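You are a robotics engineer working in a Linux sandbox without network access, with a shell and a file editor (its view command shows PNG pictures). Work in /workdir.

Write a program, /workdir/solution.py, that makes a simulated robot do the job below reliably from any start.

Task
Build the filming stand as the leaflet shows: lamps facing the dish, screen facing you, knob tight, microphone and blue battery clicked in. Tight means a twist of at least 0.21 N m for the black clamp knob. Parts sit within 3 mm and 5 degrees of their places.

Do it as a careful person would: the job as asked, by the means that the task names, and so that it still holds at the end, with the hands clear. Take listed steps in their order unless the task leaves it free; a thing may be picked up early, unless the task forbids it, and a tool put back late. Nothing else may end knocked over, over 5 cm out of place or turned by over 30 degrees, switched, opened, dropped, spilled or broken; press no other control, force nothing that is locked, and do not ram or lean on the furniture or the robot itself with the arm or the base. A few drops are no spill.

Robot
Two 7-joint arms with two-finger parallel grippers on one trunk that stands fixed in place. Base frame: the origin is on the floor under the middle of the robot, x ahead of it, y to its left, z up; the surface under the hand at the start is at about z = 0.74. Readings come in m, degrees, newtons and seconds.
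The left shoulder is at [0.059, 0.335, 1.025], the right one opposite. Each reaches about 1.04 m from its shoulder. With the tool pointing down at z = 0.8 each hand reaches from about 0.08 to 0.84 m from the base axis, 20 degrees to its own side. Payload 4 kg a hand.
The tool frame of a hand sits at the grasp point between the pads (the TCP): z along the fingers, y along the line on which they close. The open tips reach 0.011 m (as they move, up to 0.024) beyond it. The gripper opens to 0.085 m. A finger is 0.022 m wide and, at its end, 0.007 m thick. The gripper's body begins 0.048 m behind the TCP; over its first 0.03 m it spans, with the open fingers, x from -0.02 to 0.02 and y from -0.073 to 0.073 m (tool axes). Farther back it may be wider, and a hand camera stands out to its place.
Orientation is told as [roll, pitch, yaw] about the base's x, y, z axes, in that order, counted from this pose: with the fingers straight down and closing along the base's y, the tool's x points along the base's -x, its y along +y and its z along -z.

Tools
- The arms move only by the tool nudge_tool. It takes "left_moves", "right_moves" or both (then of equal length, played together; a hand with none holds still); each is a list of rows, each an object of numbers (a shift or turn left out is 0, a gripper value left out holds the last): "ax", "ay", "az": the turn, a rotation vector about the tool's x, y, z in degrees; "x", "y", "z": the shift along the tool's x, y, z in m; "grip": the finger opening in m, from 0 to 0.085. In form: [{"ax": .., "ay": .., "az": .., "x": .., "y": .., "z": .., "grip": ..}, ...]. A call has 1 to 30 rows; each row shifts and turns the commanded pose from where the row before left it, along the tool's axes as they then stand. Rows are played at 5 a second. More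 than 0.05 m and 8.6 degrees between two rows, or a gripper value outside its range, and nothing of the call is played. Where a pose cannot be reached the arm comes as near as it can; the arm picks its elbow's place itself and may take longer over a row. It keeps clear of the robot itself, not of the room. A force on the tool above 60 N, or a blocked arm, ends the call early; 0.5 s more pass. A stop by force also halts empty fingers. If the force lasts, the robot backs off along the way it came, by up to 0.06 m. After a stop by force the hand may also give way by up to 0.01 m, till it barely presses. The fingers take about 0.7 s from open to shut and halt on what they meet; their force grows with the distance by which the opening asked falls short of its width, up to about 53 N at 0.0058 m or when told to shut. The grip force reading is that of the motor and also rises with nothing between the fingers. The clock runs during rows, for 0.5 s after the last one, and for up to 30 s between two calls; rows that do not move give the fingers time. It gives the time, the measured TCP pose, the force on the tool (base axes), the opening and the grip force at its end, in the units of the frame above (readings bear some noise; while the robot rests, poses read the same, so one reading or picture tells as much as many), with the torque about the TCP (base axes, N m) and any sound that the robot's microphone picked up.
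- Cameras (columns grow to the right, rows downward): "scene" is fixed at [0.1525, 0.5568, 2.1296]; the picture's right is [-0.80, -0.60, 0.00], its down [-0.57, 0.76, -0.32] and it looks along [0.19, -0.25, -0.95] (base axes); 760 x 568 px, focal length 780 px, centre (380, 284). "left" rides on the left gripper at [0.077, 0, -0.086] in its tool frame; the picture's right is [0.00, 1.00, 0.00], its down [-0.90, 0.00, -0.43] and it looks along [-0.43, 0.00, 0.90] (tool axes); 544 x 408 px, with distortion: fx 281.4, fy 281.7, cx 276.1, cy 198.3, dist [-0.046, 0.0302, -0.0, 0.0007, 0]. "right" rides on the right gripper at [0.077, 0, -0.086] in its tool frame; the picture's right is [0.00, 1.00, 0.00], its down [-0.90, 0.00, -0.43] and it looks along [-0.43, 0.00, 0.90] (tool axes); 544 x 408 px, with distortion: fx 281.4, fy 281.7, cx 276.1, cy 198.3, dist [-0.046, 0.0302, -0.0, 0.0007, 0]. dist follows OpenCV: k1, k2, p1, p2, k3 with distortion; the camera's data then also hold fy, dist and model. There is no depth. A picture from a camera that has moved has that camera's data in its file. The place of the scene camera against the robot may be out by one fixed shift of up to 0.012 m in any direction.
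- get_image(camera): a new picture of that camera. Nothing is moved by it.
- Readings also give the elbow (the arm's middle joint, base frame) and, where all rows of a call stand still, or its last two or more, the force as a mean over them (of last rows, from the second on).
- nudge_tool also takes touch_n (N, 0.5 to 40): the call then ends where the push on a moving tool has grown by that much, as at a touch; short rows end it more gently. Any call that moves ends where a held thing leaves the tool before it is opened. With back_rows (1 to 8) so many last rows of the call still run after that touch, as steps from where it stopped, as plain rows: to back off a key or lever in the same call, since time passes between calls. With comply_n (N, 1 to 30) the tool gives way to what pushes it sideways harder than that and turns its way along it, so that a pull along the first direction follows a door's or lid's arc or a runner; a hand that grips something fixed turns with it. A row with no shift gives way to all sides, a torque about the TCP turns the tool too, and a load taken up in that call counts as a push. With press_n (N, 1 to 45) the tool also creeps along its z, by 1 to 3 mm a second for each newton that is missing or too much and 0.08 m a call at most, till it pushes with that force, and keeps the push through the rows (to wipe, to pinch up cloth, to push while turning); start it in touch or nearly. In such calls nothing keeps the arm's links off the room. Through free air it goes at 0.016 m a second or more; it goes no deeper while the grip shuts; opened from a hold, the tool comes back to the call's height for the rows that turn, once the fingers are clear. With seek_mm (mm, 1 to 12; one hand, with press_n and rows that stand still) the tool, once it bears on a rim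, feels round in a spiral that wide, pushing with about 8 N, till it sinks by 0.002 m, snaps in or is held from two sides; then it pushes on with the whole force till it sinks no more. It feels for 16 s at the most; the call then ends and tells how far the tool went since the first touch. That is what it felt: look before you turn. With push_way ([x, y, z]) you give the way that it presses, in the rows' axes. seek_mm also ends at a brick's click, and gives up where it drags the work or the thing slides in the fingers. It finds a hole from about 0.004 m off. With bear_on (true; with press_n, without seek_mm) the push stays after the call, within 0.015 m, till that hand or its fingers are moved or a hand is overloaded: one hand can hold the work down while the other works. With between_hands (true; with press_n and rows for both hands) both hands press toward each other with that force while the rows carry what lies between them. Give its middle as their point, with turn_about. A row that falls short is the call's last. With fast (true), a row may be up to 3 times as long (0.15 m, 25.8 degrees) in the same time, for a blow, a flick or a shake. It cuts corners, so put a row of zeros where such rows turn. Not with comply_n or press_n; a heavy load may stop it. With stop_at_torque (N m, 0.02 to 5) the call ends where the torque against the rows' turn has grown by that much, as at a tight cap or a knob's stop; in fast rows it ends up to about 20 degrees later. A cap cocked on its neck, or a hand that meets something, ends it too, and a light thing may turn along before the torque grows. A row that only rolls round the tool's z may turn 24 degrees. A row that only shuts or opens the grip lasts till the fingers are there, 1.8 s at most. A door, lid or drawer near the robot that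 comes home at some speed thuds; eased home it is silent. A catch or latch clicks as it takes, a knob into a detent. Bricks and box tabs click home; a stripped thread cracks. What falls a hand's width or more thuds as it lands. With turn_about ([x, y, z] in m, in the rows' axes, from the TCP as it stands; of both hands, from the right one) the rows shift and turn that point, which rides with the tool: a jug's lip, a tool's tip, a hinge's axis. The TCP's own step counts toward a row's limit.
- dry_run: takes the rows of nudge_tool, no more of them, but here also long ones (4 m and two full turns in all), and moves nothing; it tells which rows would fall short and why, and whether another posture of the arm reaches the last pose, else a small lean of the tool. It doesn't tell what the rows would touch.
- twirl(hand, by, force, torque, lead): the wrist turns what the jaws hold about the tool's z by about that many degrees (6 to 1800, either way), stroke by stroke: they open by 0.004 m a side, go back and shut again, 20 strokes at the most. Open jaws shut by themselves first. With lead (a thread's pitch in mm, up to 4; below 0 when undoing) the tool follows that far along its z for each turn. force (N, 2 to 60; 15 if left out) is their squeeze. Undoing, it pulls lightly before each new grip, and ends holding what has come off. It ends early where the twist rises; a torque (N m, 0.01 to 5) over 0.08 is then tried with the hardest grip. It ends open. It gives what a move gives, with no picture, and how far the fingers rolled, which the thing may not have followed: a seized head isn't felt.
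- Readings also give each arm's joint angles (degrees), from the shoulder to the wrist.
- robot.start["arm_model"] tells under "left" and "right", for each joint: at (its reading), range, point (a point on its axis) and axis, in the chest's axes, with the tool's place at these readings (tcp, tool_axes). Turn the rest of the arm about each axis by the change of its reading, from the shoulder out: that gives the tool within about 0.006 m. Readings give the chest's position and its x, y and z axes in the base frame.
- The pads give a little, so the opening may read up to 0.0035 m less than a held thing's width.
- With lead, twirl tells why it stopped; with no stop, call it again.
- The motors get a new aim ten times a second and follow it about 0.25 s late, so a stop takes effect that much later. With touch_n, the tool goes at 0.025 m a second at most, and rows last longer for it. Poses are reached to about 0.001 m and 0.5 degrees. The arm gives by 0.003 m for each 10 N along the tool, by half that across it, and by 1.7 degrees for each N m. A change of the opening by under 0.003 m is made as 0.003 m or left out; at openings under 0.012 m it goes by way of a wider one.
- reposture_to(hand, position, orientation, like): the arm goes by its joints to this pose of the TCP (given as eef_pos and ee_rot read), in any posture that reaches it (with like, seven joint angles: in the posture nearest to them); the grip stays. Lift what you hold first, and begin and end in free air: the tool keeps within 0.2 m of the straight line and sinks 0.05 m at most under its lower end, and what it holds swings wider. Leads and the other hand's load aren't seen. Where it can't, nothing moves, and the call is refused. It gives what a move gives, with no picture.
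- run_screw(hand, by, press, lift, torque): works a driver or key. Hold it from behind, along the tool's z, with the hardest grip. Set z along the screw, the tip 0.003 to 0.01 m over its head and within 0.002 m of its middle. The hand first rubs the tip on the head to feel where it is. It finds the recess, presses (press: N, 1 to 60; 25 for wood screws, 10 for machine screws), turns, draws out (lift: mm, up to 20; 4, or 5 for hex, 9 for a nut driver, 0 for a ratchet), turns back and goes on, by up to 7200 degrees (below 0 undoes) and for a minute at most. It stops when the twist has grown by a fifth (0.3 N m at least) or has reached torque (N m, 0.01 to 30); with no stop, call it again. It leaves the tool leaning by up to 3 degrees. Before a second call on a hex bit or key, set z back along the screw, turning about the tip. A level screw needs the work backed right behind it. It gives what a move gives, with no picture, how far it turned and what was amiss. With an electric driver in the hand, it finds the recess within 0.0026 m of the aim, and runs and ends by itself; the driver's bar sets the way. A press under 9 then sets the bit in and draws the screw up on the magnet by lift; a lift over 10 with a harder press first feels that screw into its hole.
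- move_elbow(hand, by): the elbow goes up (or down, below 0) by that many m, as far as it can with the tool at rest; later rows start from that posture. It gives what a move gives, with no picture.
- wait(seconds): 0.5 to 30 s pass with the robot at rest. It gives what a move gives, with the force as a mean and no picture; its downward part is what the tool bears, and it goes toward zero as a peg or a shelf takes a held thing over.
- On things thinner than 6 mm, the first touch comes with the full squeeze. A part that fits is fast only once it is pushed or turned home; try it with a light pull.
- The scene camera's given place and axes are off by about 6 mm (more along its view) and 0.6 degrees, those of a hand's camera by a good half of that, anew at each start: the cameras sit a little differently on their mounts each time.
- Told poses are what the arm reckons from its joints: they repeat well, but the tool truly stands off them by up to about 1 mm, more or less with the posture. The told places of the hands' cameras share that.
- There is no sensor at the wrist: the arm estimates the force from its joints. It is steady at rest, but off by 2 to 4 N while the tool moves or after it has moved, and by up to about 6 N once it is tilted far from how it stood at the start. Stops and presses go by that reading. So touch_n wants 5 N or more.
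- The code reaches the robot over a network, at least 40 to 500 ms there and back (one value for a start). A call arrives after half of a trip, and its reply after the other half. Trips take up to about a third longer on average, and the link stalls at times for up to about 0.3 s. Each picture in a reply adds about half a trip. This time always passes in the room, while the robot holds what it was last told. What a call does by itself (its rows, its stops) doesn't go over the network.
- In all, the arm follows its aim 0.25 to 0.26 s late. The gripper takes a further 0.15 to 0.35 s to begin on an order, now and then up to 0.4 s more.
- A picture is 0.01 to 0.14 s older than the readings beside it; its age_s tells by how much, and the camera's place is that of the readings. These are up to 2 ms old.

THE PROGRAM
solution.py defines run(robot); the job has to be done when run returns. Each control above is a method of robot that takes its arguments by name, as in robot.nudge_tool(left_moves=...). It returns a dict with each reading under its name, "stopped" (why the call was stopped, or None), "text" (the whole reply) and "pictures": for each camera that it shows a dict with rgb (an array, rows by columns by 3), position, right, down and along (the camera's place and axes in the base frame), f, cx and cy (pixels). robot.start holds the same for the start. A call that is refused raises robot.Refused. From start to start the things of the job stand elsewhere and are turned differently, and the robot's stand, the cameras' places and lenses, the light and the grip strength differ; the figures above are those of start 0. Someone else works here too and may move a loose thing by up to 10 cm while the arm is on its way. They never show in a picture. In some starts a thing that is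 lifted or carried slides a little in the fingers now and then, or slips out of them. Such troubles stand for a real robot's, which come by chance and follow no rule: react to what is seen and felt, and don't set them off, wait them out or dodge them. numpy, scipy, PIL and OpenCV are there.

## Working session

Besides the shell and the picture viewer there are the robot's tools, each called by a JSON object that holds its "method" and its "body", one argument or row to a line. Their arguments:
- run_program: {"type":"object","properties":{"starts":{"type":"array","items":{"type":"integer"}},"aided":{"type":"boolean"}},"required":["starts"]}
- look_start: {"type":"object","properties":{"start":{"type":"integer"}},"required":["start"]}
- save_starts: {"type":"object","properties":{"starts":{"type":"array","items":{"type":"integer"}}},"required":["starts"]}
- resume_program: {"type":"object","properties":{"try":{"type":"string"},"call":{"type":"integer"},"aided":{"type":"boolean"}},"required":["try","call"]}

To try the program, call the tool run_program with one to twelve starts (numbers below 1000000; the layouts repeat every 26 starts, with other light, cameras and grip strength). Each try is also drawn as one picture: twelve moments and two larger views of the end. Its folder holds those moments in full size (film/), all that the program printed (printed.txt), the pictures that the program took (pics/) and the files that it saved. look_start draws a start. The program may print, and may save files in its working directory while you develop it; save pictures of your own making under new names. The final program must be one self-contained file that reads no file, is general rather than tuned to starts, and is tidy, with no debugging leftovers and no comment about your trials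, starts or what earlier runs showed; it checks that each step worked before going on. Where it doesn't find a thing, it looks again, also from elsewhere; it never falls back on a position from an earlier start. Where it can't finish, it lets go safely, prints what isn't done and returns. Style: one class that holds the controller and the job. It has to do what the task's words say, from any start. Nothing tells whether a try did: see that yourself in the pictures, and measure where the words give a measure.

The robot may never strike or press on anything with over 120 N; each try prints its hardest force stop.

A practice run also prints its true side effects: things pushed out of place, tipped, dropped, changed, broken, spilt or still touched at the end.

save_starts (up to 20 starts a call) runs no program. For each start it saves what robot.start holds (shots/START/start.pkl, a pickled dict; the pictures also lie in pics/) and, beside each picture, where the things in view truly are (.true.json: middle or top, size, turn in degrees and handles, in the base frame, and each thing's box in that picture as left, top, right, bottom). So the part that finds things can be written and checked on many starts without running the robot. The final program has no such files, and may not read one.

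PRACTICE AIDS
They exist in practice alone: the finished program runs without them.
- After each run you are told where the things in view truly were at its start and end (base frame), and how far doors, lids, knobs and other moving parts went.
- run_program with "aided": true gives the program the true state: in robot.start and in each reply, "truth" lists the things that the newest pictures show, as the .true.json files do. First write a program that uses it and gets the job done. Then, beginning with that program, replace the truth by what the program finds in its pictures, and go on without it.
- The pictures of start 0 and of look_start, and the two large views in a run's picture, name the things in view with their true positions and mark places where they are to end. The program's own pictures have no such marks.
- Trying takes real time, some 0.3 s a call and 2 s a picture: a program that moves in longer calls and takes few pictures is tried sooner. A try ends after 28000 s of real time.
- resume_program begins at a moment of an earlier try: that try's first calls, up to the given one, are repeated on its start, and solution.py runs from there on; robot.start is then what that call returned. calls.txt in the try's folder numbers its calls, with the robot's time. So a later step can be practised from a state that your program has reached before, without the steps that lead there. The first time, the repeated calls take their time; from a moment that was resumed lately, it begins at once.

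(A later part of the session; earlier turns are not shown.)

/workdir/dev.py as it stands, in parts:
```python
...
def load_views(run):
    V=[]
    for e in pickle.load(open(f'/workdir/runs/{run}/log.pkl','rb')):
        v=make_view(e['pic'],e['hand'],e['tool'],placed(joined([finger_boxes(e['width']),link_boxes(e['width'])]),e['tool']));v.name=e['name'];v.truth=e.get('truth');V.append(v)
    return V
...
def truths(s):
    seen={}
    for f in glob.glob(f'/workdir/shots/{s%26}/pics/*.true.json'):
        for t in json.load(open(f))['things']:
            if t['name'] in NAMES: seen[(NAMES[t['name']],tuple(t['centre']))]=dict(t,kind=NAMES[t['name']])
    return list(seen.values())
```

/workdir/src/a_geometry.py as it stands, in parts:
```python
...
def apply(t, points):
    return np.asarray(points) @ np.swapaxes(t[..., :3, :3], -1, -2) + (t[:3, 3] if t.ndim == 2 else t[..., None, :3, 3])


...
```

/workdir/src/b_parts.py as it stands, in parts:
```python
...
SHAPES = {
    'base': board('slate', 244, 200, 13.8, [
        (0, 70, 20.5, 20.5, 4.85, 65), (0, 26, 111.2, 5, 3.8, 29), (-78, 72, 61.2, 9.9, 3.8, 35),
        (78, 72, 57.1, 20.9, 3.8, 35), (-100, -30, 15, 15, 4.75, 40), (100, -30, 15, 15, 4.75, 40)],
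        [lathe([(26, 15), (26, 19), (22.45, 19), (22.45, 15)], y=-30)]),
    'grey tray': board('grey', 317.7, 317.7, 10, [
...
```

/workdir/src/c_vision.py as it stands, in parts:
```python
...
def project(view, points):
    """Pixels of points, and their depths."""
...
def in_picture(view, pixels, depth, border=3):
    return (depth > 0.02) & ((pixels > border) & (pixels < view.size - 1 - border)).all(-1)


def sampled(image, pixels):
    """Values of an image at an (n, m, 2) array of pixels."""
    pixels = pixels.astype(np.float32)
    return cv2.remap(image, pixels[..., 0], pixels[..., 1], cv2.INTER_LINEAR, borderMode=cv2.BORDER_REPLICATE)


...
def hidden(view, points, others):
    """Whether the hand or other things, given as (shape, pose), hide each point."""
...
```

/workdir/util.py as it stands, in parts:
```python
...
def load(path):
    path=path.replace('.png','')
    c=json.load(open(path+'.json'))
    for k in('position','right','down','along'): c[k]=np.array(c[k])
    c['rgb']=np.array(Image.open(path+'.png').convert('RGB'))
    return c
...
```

```bash
cd /workdir && cat dev.py tmp/cal.py tmp/e3.py tmp/fake.py tmp/sh.py tmp/crop.py
```

```text
import pickle,sys,time,glob,json
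for f in sorted(glob.glob('/workdir/src/[a-d]*.py')): exec(compile(open(f).read(),f,'exec'))
from PIL import Image
np.set_printoptions(precision=2,suppress=True,linewidth=150)
def show(t): return f"{np.round(t[:3,3]*1000,1)} {np.round(Rotation.from_matrix(t[:3,:3]).as_euler('xyz',degrees=True),1)}"
def load_views(run):
    V=[]
    for e in pickle.load(open(f'/workdir/runs/{run}/log.pkl','rb')):
        v=make_view(e['pic'],e['hand'],e['tool'],placed(joined([finger_boxes(e['width']),link_boxes(e['width'])]),e['tool']));v.name=e['name'];v.truth=e.get('truth');V.append(v)
    return V
def draw(img,view,shape,t,others=(),col=(0,255,0),z=1,off=(0,0)):
    idx,w=visible_edges(view,shape,t,others)
    P=apply(t,shape.points[idx]);T=shape.tangents[idx]@t[:3,:3].T*shape.lengths[idx][:,None]*0.25
    a=(project(view,P-T)[0]-off+0.5)*z-0.5;b=(project(view,P+T)[0]-off+0.5)*z-0.5
    for p,q in zip(a,b): cv2.line(img,tuple((p*16).astype(int)),tuple((q*16).astype(int)),col,1,cv2.LINE_AA,4)
def tile(view,items,size=380,zoom=1.0,full=False):
    sh,t=items[0]
    if full:
        img=view.image.clip(0,255).astype(np.uint8).copy();z=1;off=np.zeros(2)
    else:
        px=project(view,apply(t,sh.corners))[0];c=(px.min(0)+px.max(0))/2;r=min(max((px.max(0)-px.min(0)).max()/2*1.15/zoom,20),272);z=size/(2*r);off=c-r
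        M=np.array([[z,0,(-off[0]+0.5)*z-0.5],[0,z,(-off[1]+0.5)*z-0.5]])
        img=cv2.warpAffine(view.image,M,(size,size),flags=cv2.INTER_CUBIC).clip(0,255).astype(np.uint8)
    for k,(sh,t) in enumerate(items): draw(img,view,sh,t,items[:k]+items[k+1:],z=z,off=off,col=(0,255,0) if k==0 or full else (0,200,255))
    return img[::-1,::-1]
def save(T,nc=4,name='/workdir/tmp/m.png'):
    T=list(T)
    while len(T)%nc:T.append(T[0]*0)
    Image.fromarray(np.vstack([np.hstack(T[i:i+nc]) for i in range(0,len(T),nc)])).save(name)
NAMES={'camera stand base':'base','small tasting dish':'dish','white reflector card':'card','blue monitor':'monitor','white power bank':'power bank','square column':'column','red boom':'boom','small black camera':'camera','orange windshield':'windshield','lamp stalk':'stalk','grey lamp head':'head','yellow lamp battery':'yellow battery','lamp diffuser':'diffuser'}
def truths(s):
    seen={}
    for f in glob.glob(f'/workdir/shots/{s%26}/pics/*.true.json'):
        for t in json.load(open(f))['things']:
            if t['name'] in NAMES: seen[(NAMES[t['name']],tuple(t['centre']))]=dict(t,kind=NAMES[t['name']])
    return list(seen.values())
from dev import *
LAY=pickle.load(open('data/lay.pkl','rb'));out={}
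for s in(26,27,29,35):
    t=time.time();V=load_views(f'012_start{s}');t1=time.time();B,G,D=LAY[s%26]
    F=[Record(shape=SHAPES[k],pose=p) for k,p in(('base',B),('grey tray',G),('beige tray',D[0]))];M={h:np.eye(4) for h in('left','right')}
    calibrate(V,F,M);print(s,'%.1f %.1f'%(t1-t,time.time()-t1),[show(m) for m in M.values()])
    for f,p in zip(F,(B,G,D[0])): d,fo=edge_match(f.shape,f.pose,V);print('   ',show(inverse(p)@f.pose),'%.2f'%(fo/d))
    out[s]=(M,[f.pose for f in F])
pickle.dump(out,open('data/cal.pkl','wb'))
save([tile(V[i],[(f.shape,f.pose) for f in F],full=True) for i in(2,3,6)]+[np.repeat((V[i].distances.min(0)>0)[::-1,::-1,None]*np.uint8(255),3,2) for i in(2,7,18)],3)
HANDS = ('left', 'right')
class Col:
    def __init__(self, robot):
        self.robot, self.readings = robot, dict(robot.start)
        chest = pose(np.transpose(robot.start['chest axes']), robot.start['chest position'])
        self.arms = {hand: make_arm(robot.start['arm_model'][hand], chest) for hand in HANDS}
        self.log=[];self.fixed=box_set([as_box(block(700,2000,0,975,600)),as_box(block(500,1100,0,880,-80))])
    def call(self, control, **arguments):
        reply = getattr(self.robot, control)(**arguments);self.readings.update(reply);return reply
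    def tool(self, hand):
        roll, pitch, yaw = self.readings[f'{hand}_ee_rot']
        return pose(tool_rotation(yaw, pitch, roll), self.readings[f'{hand}_eef_pos'])
    def joints(self, hand): return np.array(self.readings[f'{hand}_joint angles'], float)
    def obstacles(self,hand):
        o='left' if hand=='right' else 'right';L=limb_frames(self.arms[o],self.joints(o)[None])[0]
        return joined([self.fixed,placed(hand_boxes(OPEN),self.tool(o)),placed(LIMBS[0],L[0]),placed(LIMBS[1],L[1])])
    def drive(self,hand,route):
        rows=[]
        for a,b,far in route.legs:
            if np.abs(a-b).max()>1e-6: rows+=rows_along(a,straight_way(a,b,0.07,17,far))+[{}]
        rows+=[{}]
        for i in range(0,len(rows),30): r=self.call('nudge_tool',**{hand+'_moves':rows[i:i+30]},fast=True)
        e=inverse(route.legs[-1][1])@self.tool(hand)
        print(hand,len(rows),r['clock'],r['stopped'],np.round(e[:3,3]*1000),round(angle_of(e),1),np.round(self.joints(hand)),np.round(route.joints-self.joints(hand)))
    def look(self,hand,name):
        r=self.robot.get_image(camera=hand);o='left' if hand=='right' else 'right'
        self.log.append(dict(name=name,hand=hand,pic=r['pictures'][hand],tool=self.tool(hand),width=self.readings[hand+'_width'],otool=self.tool(o),ojoints=self.joints(o),truth=r.get('truth')))
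    def look_at(self,hand,target,distance,like,name):
        t=time.time();tools=viewpoints(np.array(target),distance);obs=self.obstacles(hand)
        cost=strain(self.arms[hand],tools)*0.3+(angle_of(like.T@tools[:,:3,:3])/20)**2
        order=[i for i in np.argsort(cost)[:60] if np.isfinite(cost[i])]
        order=np.array(order)[box_gaps(hand_boxes(OPEN),tools[order],obs)>0.02] if order else []
        for i in order[:12]:
            route=plan_route(self.arms[hand],self.joints(hand),self.tool(hand),tools[i],hand_boxes(OPEN),obs)
            if route: print(name,'plan %.2f cost %.1f'%(time.time()-t,cost[i]),end=' ');self.drive(hand,route);self.look(hand,name);return
        print('no view',hand,name,target)
    def go(self,hand,T):
        route=plan_route(self.arms[hand],self.joints(hand),self.tool(hand),T,hand_boxes(OPEN),self.obstacles(hand))
        if route: self.drive(hand,route)
        else: print('no route')
def run(robot):
    t0=time.time();c=Col(robot);s=int(os.getcwd().split('start')[-1])%26
    B,G,D=pickle.load(open('/workdir/data/lay.pkl','rb'))[s];C={'left':G[:3,3],'right':D[0][:3,3]};B=B[:3,3]
    for h in HANDS: c.log.append(dict(name='start',hand=h,pic=robot.start['pictures'][h],tool=c.tool(h),width=OPEN,truth=robot.start.get('truth')))
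    for h,sd in zip(HANDS,(1,-1)):
        c.go(h,pose(tool_rotation(25*sd,-5),(0.42,0.05+0.20*sd,1.14)));c.look(h,'high')
    mid=(C['left']+C['right'])/2
    c.fixed=joined([box_set([as_box(block(700,2000,0,835,600)),as_box(block(500,1100,0,880,-80)),as_box(block(200,520,0,1010,max(mid[0],B[0])*1000+330,mid[1]*1000))]),placed(box_set([as_box(block(60,60,0,200,-105,115)),as_box(block(260,120,0,128,-10,75))]),G)])
    for h,sd in zip(HANDS,(1,-1)):
        for yaw in (0,90,180,270):
            y=yaw*sd;w=turn(EZ,y)@EX
            for k in ((-1,1) if yaw in(0,90) else (1,-1)):
                c.look_at(h,C[h]+w*0.14*k+(0.02,0,0),0.34,tool_rotation(y,-10),'tray')
            if yaw in (0,90,180): c.look_at(h,B,0.26,tool_rotation(y+sd*20,-10),'base')
        c.go(h,pose(tool_rotation(180),(0.36,0.05+0.45*sd,1.12)))
    t=c.readings['clock'];r=c.call('move_elbow',hand='right',by=0.3);print(r['clock']-t,r['stopped'],c.joints('right'))
    pickle.dump(c.log,open('log.pkl','wb'));print('real',t0,time.time(),c.readings['clock'])
import solution as S,pickle,numpy as np,os,sys
class Fake:
    def __init__(s,n):
        s.start=pickle.load(open(f'/workdir/shots/{n}/start.pkl','rb'));s.R=dict(s.start);ch=S.pose(np.transpose(s.start['chest axes']),s.start['chest position']);s.arms={h:S.make_arm(s.start['arm_model'][h],ch) for h in('left','right')}
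    def nudge_tool(s,**k):
        for h in s.arms:
            rows=k.get(h+'_moves')
            if not rows: continue
            r,p,y=s.R[h+'_ee_rot'];T=S.pose(S.tool_rotation(y,p,r),s.R[h+'_eef_pos']);q=np.array(s.R[h+'_joint angles'])
            for w in rows:
                T=T@S.pose(S.Rotation.from_rotvec(np.radians([w.get(a,0) for a in('ax','ay','az')])).as_matrix(),[w.get(a,0) for a in'xyz'])
                for _ in range(3): q,_=S.joint_step(s.arms[h],q,T)
            s.R.update({h+'_eef_pos':T[:3,3],h+'_ee_rot':S.Rotation.from_matrix(T[:3,:3]@S.DOWN).as_euler('xyz',degrees=True),h+'_joint angles':q,'stopped':None});s.R['clock']+=len(rows)*0.2+0.5
        return s.R
    def get_image(s,camera): return {'pictures':{camera:None}}
    def move_elbow(s,**k): return s.R
if __name__=='__main__':
    n=int(sys.argv[1]);os.makedirs(f'/tmp/x_start{n}',exist_ok=True);os.chdir(f'/tmp/x_start{n}');S.run(Fake(n))
import pickle,sys,numpy as np
from PIL import Image
T=[]
for a in sys.argv[1:]:
    r,idx=a.split(':');L=pickle.load(open(f'runs/{r}/log.pkl','rb'))
    T+=[L[int(i)]['pic']['rgb'][::-1,::-1] for i in idx.split(',')]
nc=3
while len(T)%nc:T.append(T[0]*0)
Image.fromarray(np.vstack([np.hstack(T[i:i+nc]) for i in range(0,len(T),nc)])).save('tmp/m.png')
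import pickle,sys,numpy as np,cv2
from PIL import Image
L=pickle.load(open(f'runs/{sys.argv[1]}/log.pkl','rb'))
if len(sys.argv)==2: print([(i,e['name']) for i,e in enumerate(L)]);sys.exit()
T=[]
for a in sys.argv[2:]:
    a=[int(k) for k in a.split(',')];im=L[a[0]]['pic']['rgb'];cx,cy,r=(a[1:]+[272,204,204][len(a)-1:])
    z=400/(2*r);M=np.array([[z,0,-(cx-r)*z],[0,z,-(cy-r)*z]]);T.append(cv2.warpAffine(np.ascontiguousarray(im),M,(400,400),flags=cv2.INTER_CUBIC))
nc=4
while len(T)%nc:T.append(T[0]*0)
Image.fromarray(np.vstack([np.hstack(T[i:i+nc]) for i in range(0,len(T),nc)])).save('tmp/m.png')
```

View /workdir/tmp/m.png

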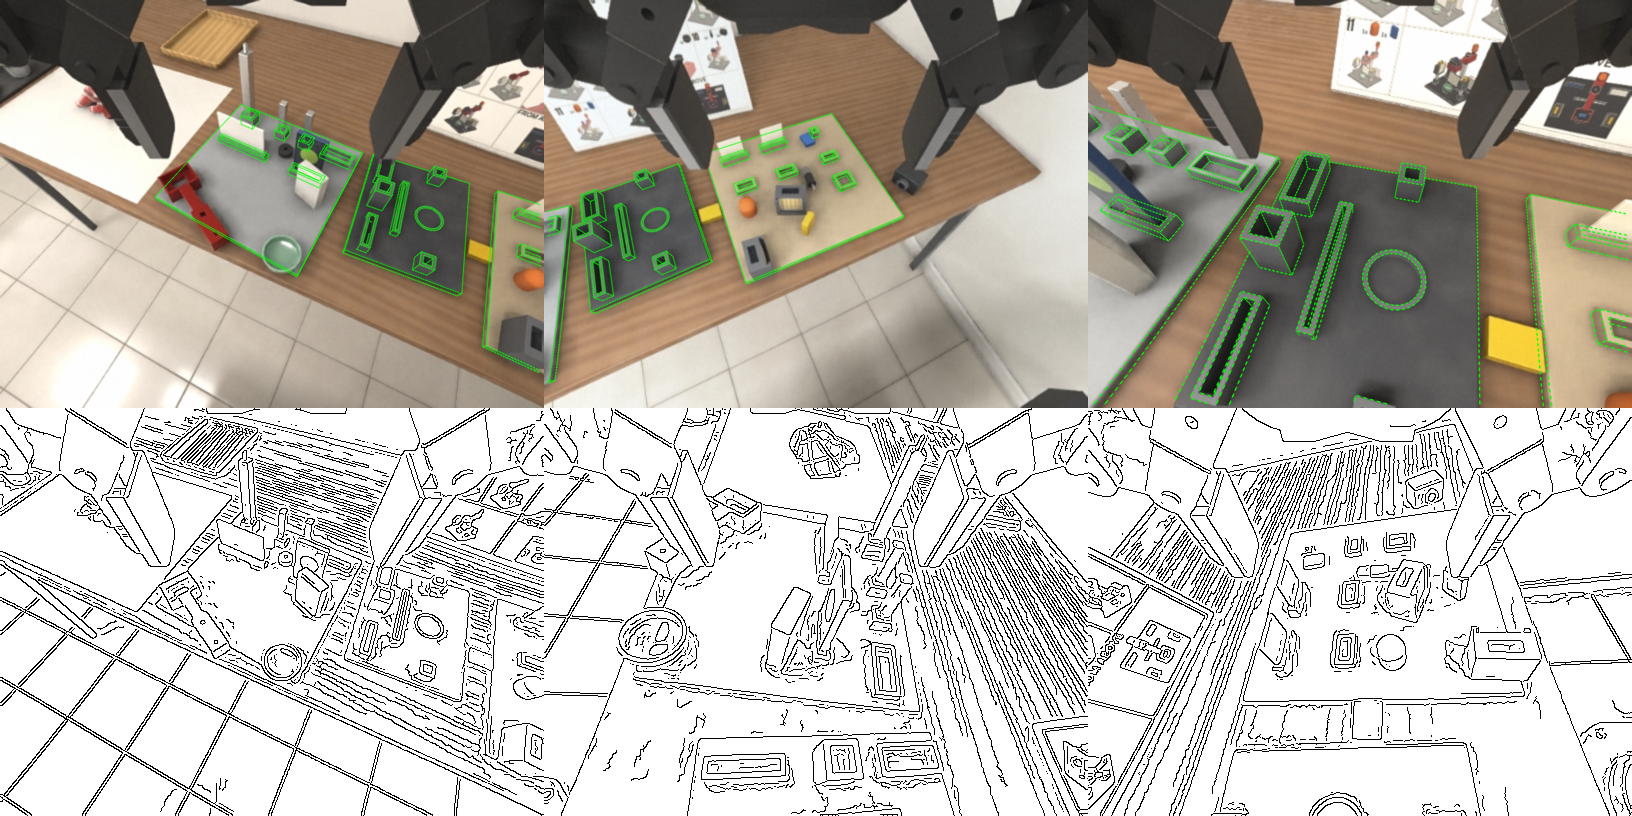

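```bash
cd /workdir && cat > tmp/t1.py <<'E'
from dev import *
print(truths(1)[3])
import collections
D=collections.defaultdict(list)
for s in range(26):
    for t in truths(s):
        if t['kind'] in('base','card','monitor','column','stalk','diffuser'): 
            D[t['kind']].append(round(t['centre'][2]*1000-740));continue
        D[t['kind']].append(f"{s}:{round(t['centre'][2]*1000-740)}/{round(t['size'][2]*1000)}"+''.join(f"/{v}" for k,v in t.items() if 'tilt' in k or 'lean' in k))
for k,v in D.items(): print(k,*(v if isinstance(v[0],str) else sorted(set(v))))
E
python tmp/t1.py; python tmp/sh.py 012_start26:4,7,19 012_start29:5,18,21 012_start35:8,17,22
```

```text
{'name': 'blue monitor', 'centre': [0.508, 0.313, 0.807], 'size': [0.06, 0.009, 0.115], 'yaw': -94.0, 'tilt': 0, 'foot_top_z': [0.75, 0.865], 'box': [347, 175, 413, 213], 'kind': 'monitor'}
base 32
dish 0:23/26/0 1:23/26/0 2:20/26/26 3:23/26/0 4:23/26/0 5:23/26/0 6:23/26/0 7:23/26/0 8:23/26/0 9:23/26/0 10:23/26/0 11:23/26/0 12:19/26/22 13:23/26/0 14:19/26/20 15:23/26/0 16:23/26/0 17:23/26/0 18:23/26/0 19:23/26/0 20:20/26/28 21:23/26/0 22:23/26/0 23:23/26/0 24:23/26/0 25:23/26/0
card 50
monitor 67
power bank 0:52/85/0 1:10/85/90 2:42/85/0 3:42/85/0 4:52/85/0 5:52/85/0 6:52/85/0 7:52/85/0 8:42/85/0 9:52/85/0 10:52/85/0 11:52/85/0 12:52/85/0 13:52/85/0 14:52/85/0 15:10/85/90 16:52/85/0 17:52/85/0 18:10/85/90 19:52/85/0 20:42/85/0 21:10/85/90 22:52/85/0 23:15/85/90 24:52/85/0 25:52/85/0
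column 103
boom 0:26/32/0 1:26/32/0 2:26/32/0 3:26/32/0 4:16/32/0 5:26/32/0 6:26/32/0 7:26/32/0 8:26/32/0 9:26/32/0 10:26/32/0 11:26/32/0 12:26/32/0 13:26/32/0 14:26/32/0 15:24/32/5 16:26/32/0 17:26/32/0 18:26/32/0 19:26/32/0 20:26/32/0 21:26/32/0 22:26/32/0 23:26/32/0 24:26/32/0 25:26/32/0
camera 0:26/47/33 1:33/47/0 2:33/47/0 3:20/47/90 4:33/47/0 5:26/47/33 6:33/47/0 7:34/47/1 8:33/47/0 9:20/47/90 10:33/47/0 11:34/47/3 12:33/47/0 13:33/47/0 14:33/47/0 15:33/47/0 16:33/47/0 17:34/47/2 18:20/47/90 19:24/47/2 20:33/47/0 21:34/47/2 22:33/47/0 23:20/47/90 24:33/47/0 25:34/47/2
windshield 0:28/36/0 1:22/36/19 2:28/36/0 3:19/36/144 4:28/36/0 5:28/36/0 6:28/36/0 7:28/36/0 8:28/36/0 9:28/36/0 10:28/36/0 11:28/36/0 12:16/36/90 13:28/36/0 14:28/36/0 15:28/36/0 16:18/36/0 17:28/36/0 18:28/36/0 19:28/36/0 20:28/36/0 21:15/36/90 22:28/36/0 23:18/36/0 24:28/36/0 25:28/36/0
stalk 55
head 0:35/50/0 0:35/50/0 1:35/50/0 1:35/50/0 2:31/50/12 2:31/50/12 3:35/50/0 3:30/50/12 4:35/50/0 4:30/50/20 5:35/50/0 5:35/50/0 6:35/50/0 6:35/50/0 7:35/50/0 7:35/50/0 8:35/50/0 8:18/50/90 9:35/50/0 9:35/50/0 10:31/50/12 10:35/50/0 11:35/50/0 11:35/50/0 12:18/50/90 12:25/50/0 13:35/50/0 13:35/50/0 14:35/50/0 14:31/50/11 15:30/50/10 15:35/50/0 16:35/50/0 16:35/50/0 17:30/50/12 17:35/50/0 18:31/50/13 18:18/50/90 19:35/50/0 19:32/50/16 20:35/50/0 20:33/50/15 21:35/50/0 21:31/50/12 22:35/50/0 22:35/50/0 23:35/50/0 23:31/50/13 24:33/50/16 24:35/50/0 25:25/50/0 25:35/50/0
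yellow battery 0:30/40/0 0:30/40/0 1:6/40/90 1:30/40/0 2:30/40/0 2:30/40/0 3:20/40/0 3:30/40/0 4:30/40/0 4:30/40/0 5:15/40/90 5:30/40/0 6:30/40/0 6:30/40/0 7:30/40/0 7:30/40/0 8:20/40/0 8:6/40/90 9:6/40/90 9:30/40/0 10:30/40/0 10:30/40/0 11:30/40/0 11:30/40/0 12:30/40/0 12:30/40/0 13:30/40/0 13:30/40/0 14:6/40/90 14:30/40/0 15:20/40/0 15:30/40/0 16:30/40/0 16:30/40/0 17:30/40/0 17:30/40/0 18:30/40/0 18:30/40/0 19:30/40/0 19:30/40/0 20:30/40/0 20:6/40/90 21:6/40/90 21:30/40/0 22:30/40/0 22:30/40/0 23:30/40/0 23:15/40/90 24:30/40/0 24:30/40/0 25:30/40/0 25:30/40/0
diffuser 41
```

View /workdir/tmp/m.png

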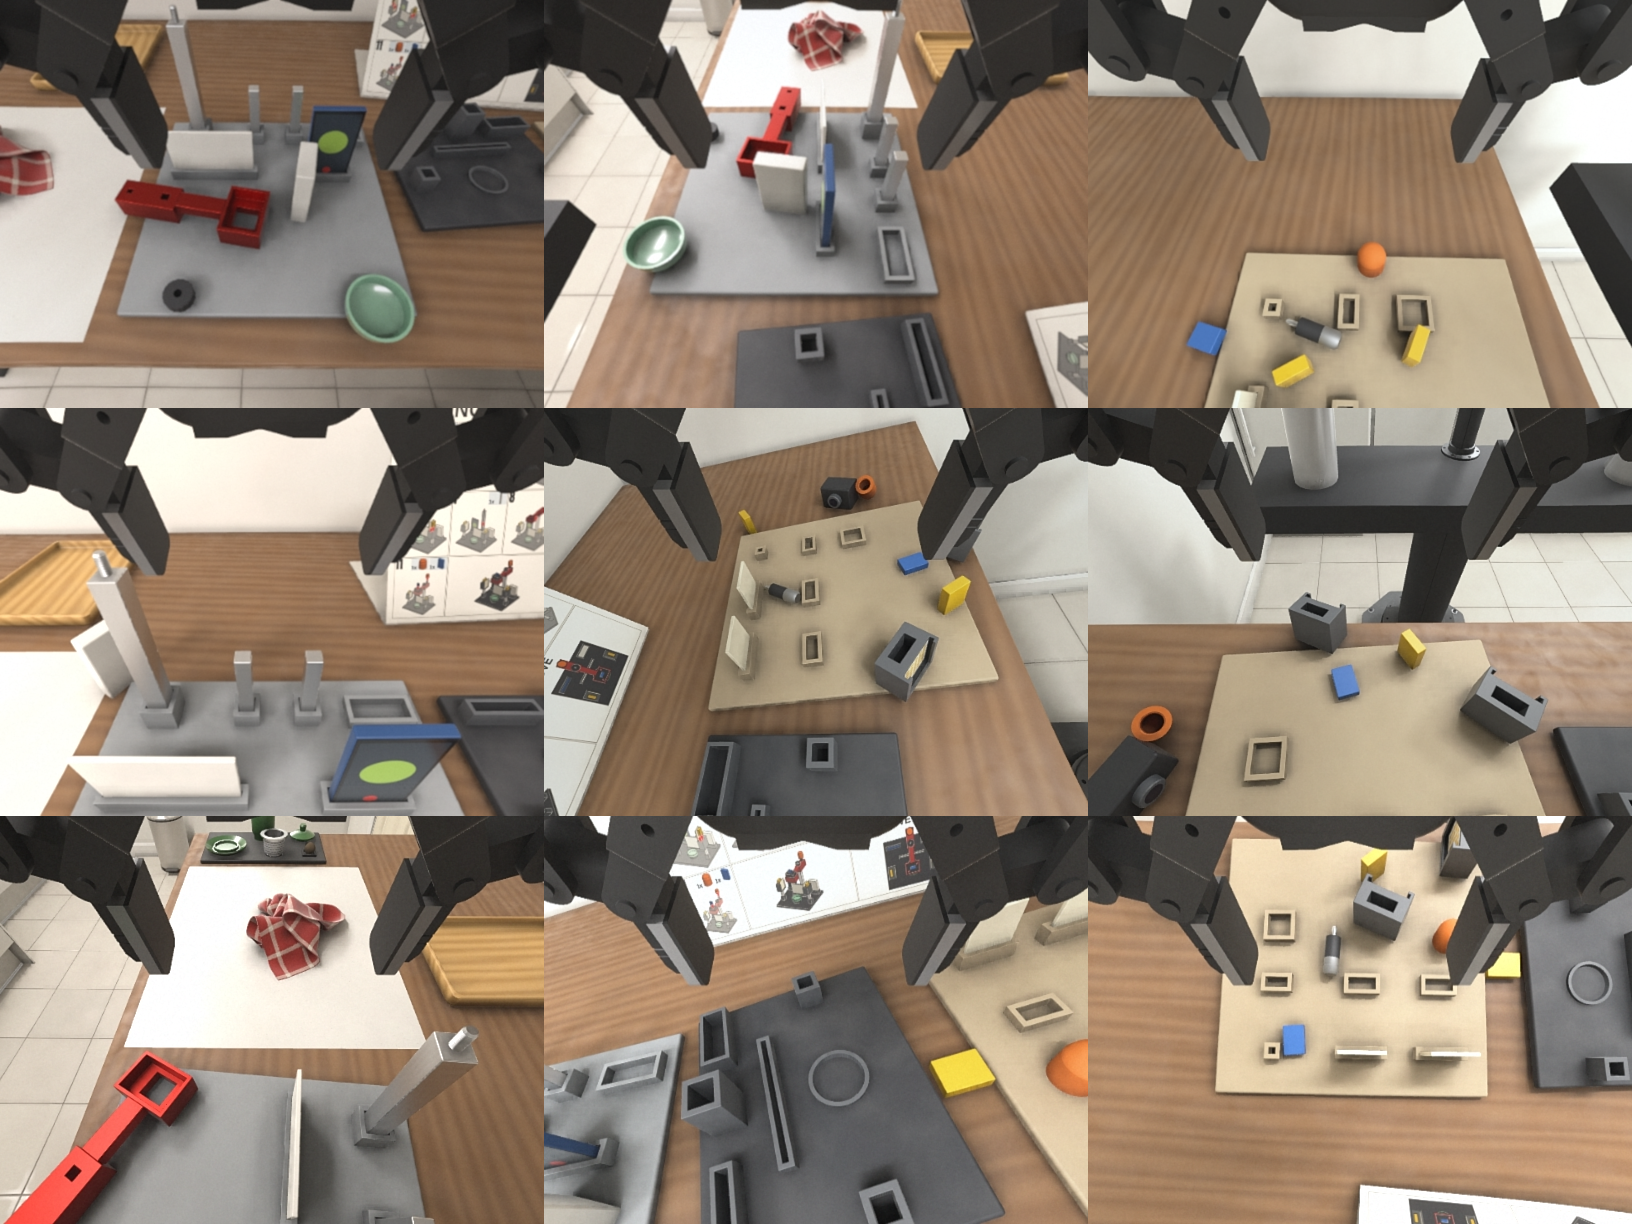

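```bash
cd /workdir && cat > tmp/t2.py <<'E'
from dev import *
CAL=pickle.load(open('data/cal.pkl','rb'))
for s in(26,29,35):
    V=load_views(f'012_start{s}');M,F=CAL[s]
    for i,v in enumerate(V):
        if i%2 and i>3: continue
        v.camera=v.told@M[v.hand];o=[]
        for k,t in zip(('base','grey tray','beige tray'),F):
            sh=SHAPES[k];P=apply(t,sh.skin[(sh.skin_normals[:,2]>0.9)&(sh.skin[:,2]<0.015)][::5]);px,d=project(v,P);ok=in_picture(v,px,d)&~hidden(v,P,[])
            o.append(np.median(sampled(v.image,px[ok][None])[0],0).round().astype(int) if ok.sum()>50 else '-')
        im=v.image[::3,::3].reshape(-1,3);l=np.log(im+10);w=(l[:,0]-l[:,1]>0.15)&(l[:,0]-l[:,1]<0.5)&(l[:,1]-l[:,2]>0.15)&(l[:,1]-l[:,2]<0.5)
        print(s,i,v.hand[0],*o,'wood',np.median(im[w],0).round().astype(int),'mean',im.mean().round(),'palm',np.median(v.image[398:,240:300].reshape(-1,3),0).round())
E
python tmp/t2.py
```

```text
26 0 l [80 79 80] [164 158 157] [182 159 131] wood [148 114  87] mean 132.0 palm [228. 217. 207.]
26 1 r [ 99 100 102] - [213 196 164] wood [163 129  99] mean 139.0 palm [72. 72. 69.]
26 2 l [70 68 70] [137 132 130] [151 133 109] wood [133 102  78] mean 128.0 palm [212. 203. 193.]
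26 3 r [91 93 95] - [194 177 147] wood [144 114  87] mean 138.0 palm [64. 64. 63.]
26 4 l [58 56 57] [123 124 121] - wood [125  95  72] mean 113.0 palm [184. 175. 166.]
26 6 l [85 84 85] [148 147 146] [190 167 137] wood [142 110  84] mean 113.0 palm [179. 148. 140.]
26 8 l - [131 121 120] - wood [126  96  72] mean 135.0 palm [84. 86. 75.]
26 10 l - [165 161 159] - wood [146 114  88] mean 132.0 palm [167. 160. 151.]
26 12 l [118 114 115] [216 214 214] [221 197 161] wood [183 143 114] mean 120.0 palm [93. 90. 89.]
26 14 l [67 66 66] [131 123 122] - wood [126  96  72] mean 122.0 palm [104.  91.  76.]
26 16 r - - [187 170 141] wood [147 116  88] mean 135.0 palm [56. 55. 52.]
26 18 r [ 99 100 102] - [199 181 150] wood [153 122  95] mean 129.0 palm [65. 64. 62.]
26 20 r [110 112 114] - [220 203 169] wood [185 150 121] mean 131.0 palm [72. 71. 68.]
26 22 r [133 135 137] - [206 189 159] wood [153 122  94] mean 128.0 palm [59. 58. 55.]
26 24 r [93 95 97] [155 161 161] [182 167 141] wood [133 106  83] mean 126.0 palm [52. 49. 46.]
29 0 l [85 83 83] [170 168 162] [195 170 138] wood [171 131  99] mean 144.0 palm [64. 61. 59.]
29 1 r [77 79 80] - [181 166 137] wood [139 110  83] mean 122.0 palm [222. 225. 220.]
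29 2 l [82 81 80] [165 164 159] [198 173 138] wood [166 127  95] mean 156.0 palm [59. 56. 53.]
29 3 r [90 91 92] - [210 192 158] wood [163 128  97] mean 155.0 palm [243. 241. 229.]
29 4 l [77 75 75] [152 151 146] - wood [161 123  93] mean 139.0 palm [53. 50. 47.]
29 6 l [106 103 103] [183 183 174] [238 209 168] wood [175 134 100] mean 134.0 palm [65. 60. 56.]
29 8 l - [160 144 141] - wood [146 111  82] mean 148.0 palm [47. 44. 41.]
29 10 l - [180 170 166] - wood [171 133 102] mean 147.0 palm [52. 48. 44.]
29 12 l [126 123 122] [244 241 237] [253 223 182] wood [199 154 121] mean 139.0 palm [66. 60. 55.]
29 14 l [83 81 81] [153 146 143] - wood [156 119  89] mean 140.0 palm [66. 62. 59.]
29 16 r - - [184 167 138] wood [126  99  74] mean 124.0 palm [218. 215. 205.]
29 18 r [82 83 84] - [171 155 127] wood [129 102  77] mean 123.0 palm [214. 213. 203.]
29 20 r [96 97 98] - [198 181 148] wood [160 126  95] mean 125.0 palm [210. 193. 158.]
29 22 r [111 112 113] [183 187 187] [206 190 161] wood [149 118  91] mean 128.0 palm [49. 48. 45.]
29 24 r [80 81 82] [133 133 132] [166 150 125] wood [123  97  74] mean 116.0 palm [216. 213. 206.]
35 0 l [68 67 66] [153 154 149] [149 129 104] wood [138 105  78] mean 129.0 palm [241. 231. 216.]
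35 1 r [83 83 85] - [188 167 138] wood [152 119  91] mean 138.0 palm [61. 60. 58.]
35 2 l [71 70 69] [154 154 149] [166 143 116] wood [143 110  82] mean 146.0 palm [230. 219. 204.]
35 3 r [85 85 86] - [184 164 135] wood [151 118  90] mean 140.0 palm [56. 55. 54.]
35 4 l [73 72 70] [159 159 152] - wood [151 116  87] mean 139.0 palm [232. 220. 205.]
35 6 l [85 83 82] [144 141 137] [207 182 146] wood [160 123  91] mean 118.0 palm [176. 169. 158.]
35 8 l - [144 134 130] - wood [140 107  79] mean 144.0 palm [164. 161. 146.]
35 10 l - [172 167 164] - wood [153 119  91] mean 143.0 palm [184. 176. 163.]
35 12 l [103 101 100] [179 181 175] [201 173 140] wood [165 128  99] mean 127.0 palm [167. 159. 146.]
35 14 l [74 72 71] [143 137 133] - wood [133 102  75] mean 123.0 palm [90. 85. 79.]
35 16 r - - [177 158 131] wood [124  96  73] mean 123.0 palm [46. 43. 39.]
35 18 r [84 84 86] - [177 157 129] wood [141 111  85] mean 122.0 palm [50. 48. 46.]
35 20 r [97 97 99] - [215 191 157] wood [193 150 114] mean 130.0 palm [72. 70. 67.]
35 22 r [126 126 127] - [224 205 172] wood [175 137 105] mean 139.0 palm [68. 65. 62.]
35 24 r [88 89 90] [141 143 142] [184 164 137] wood [144 113  87] mean 128.0 palm [51. 48. 44.]
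```

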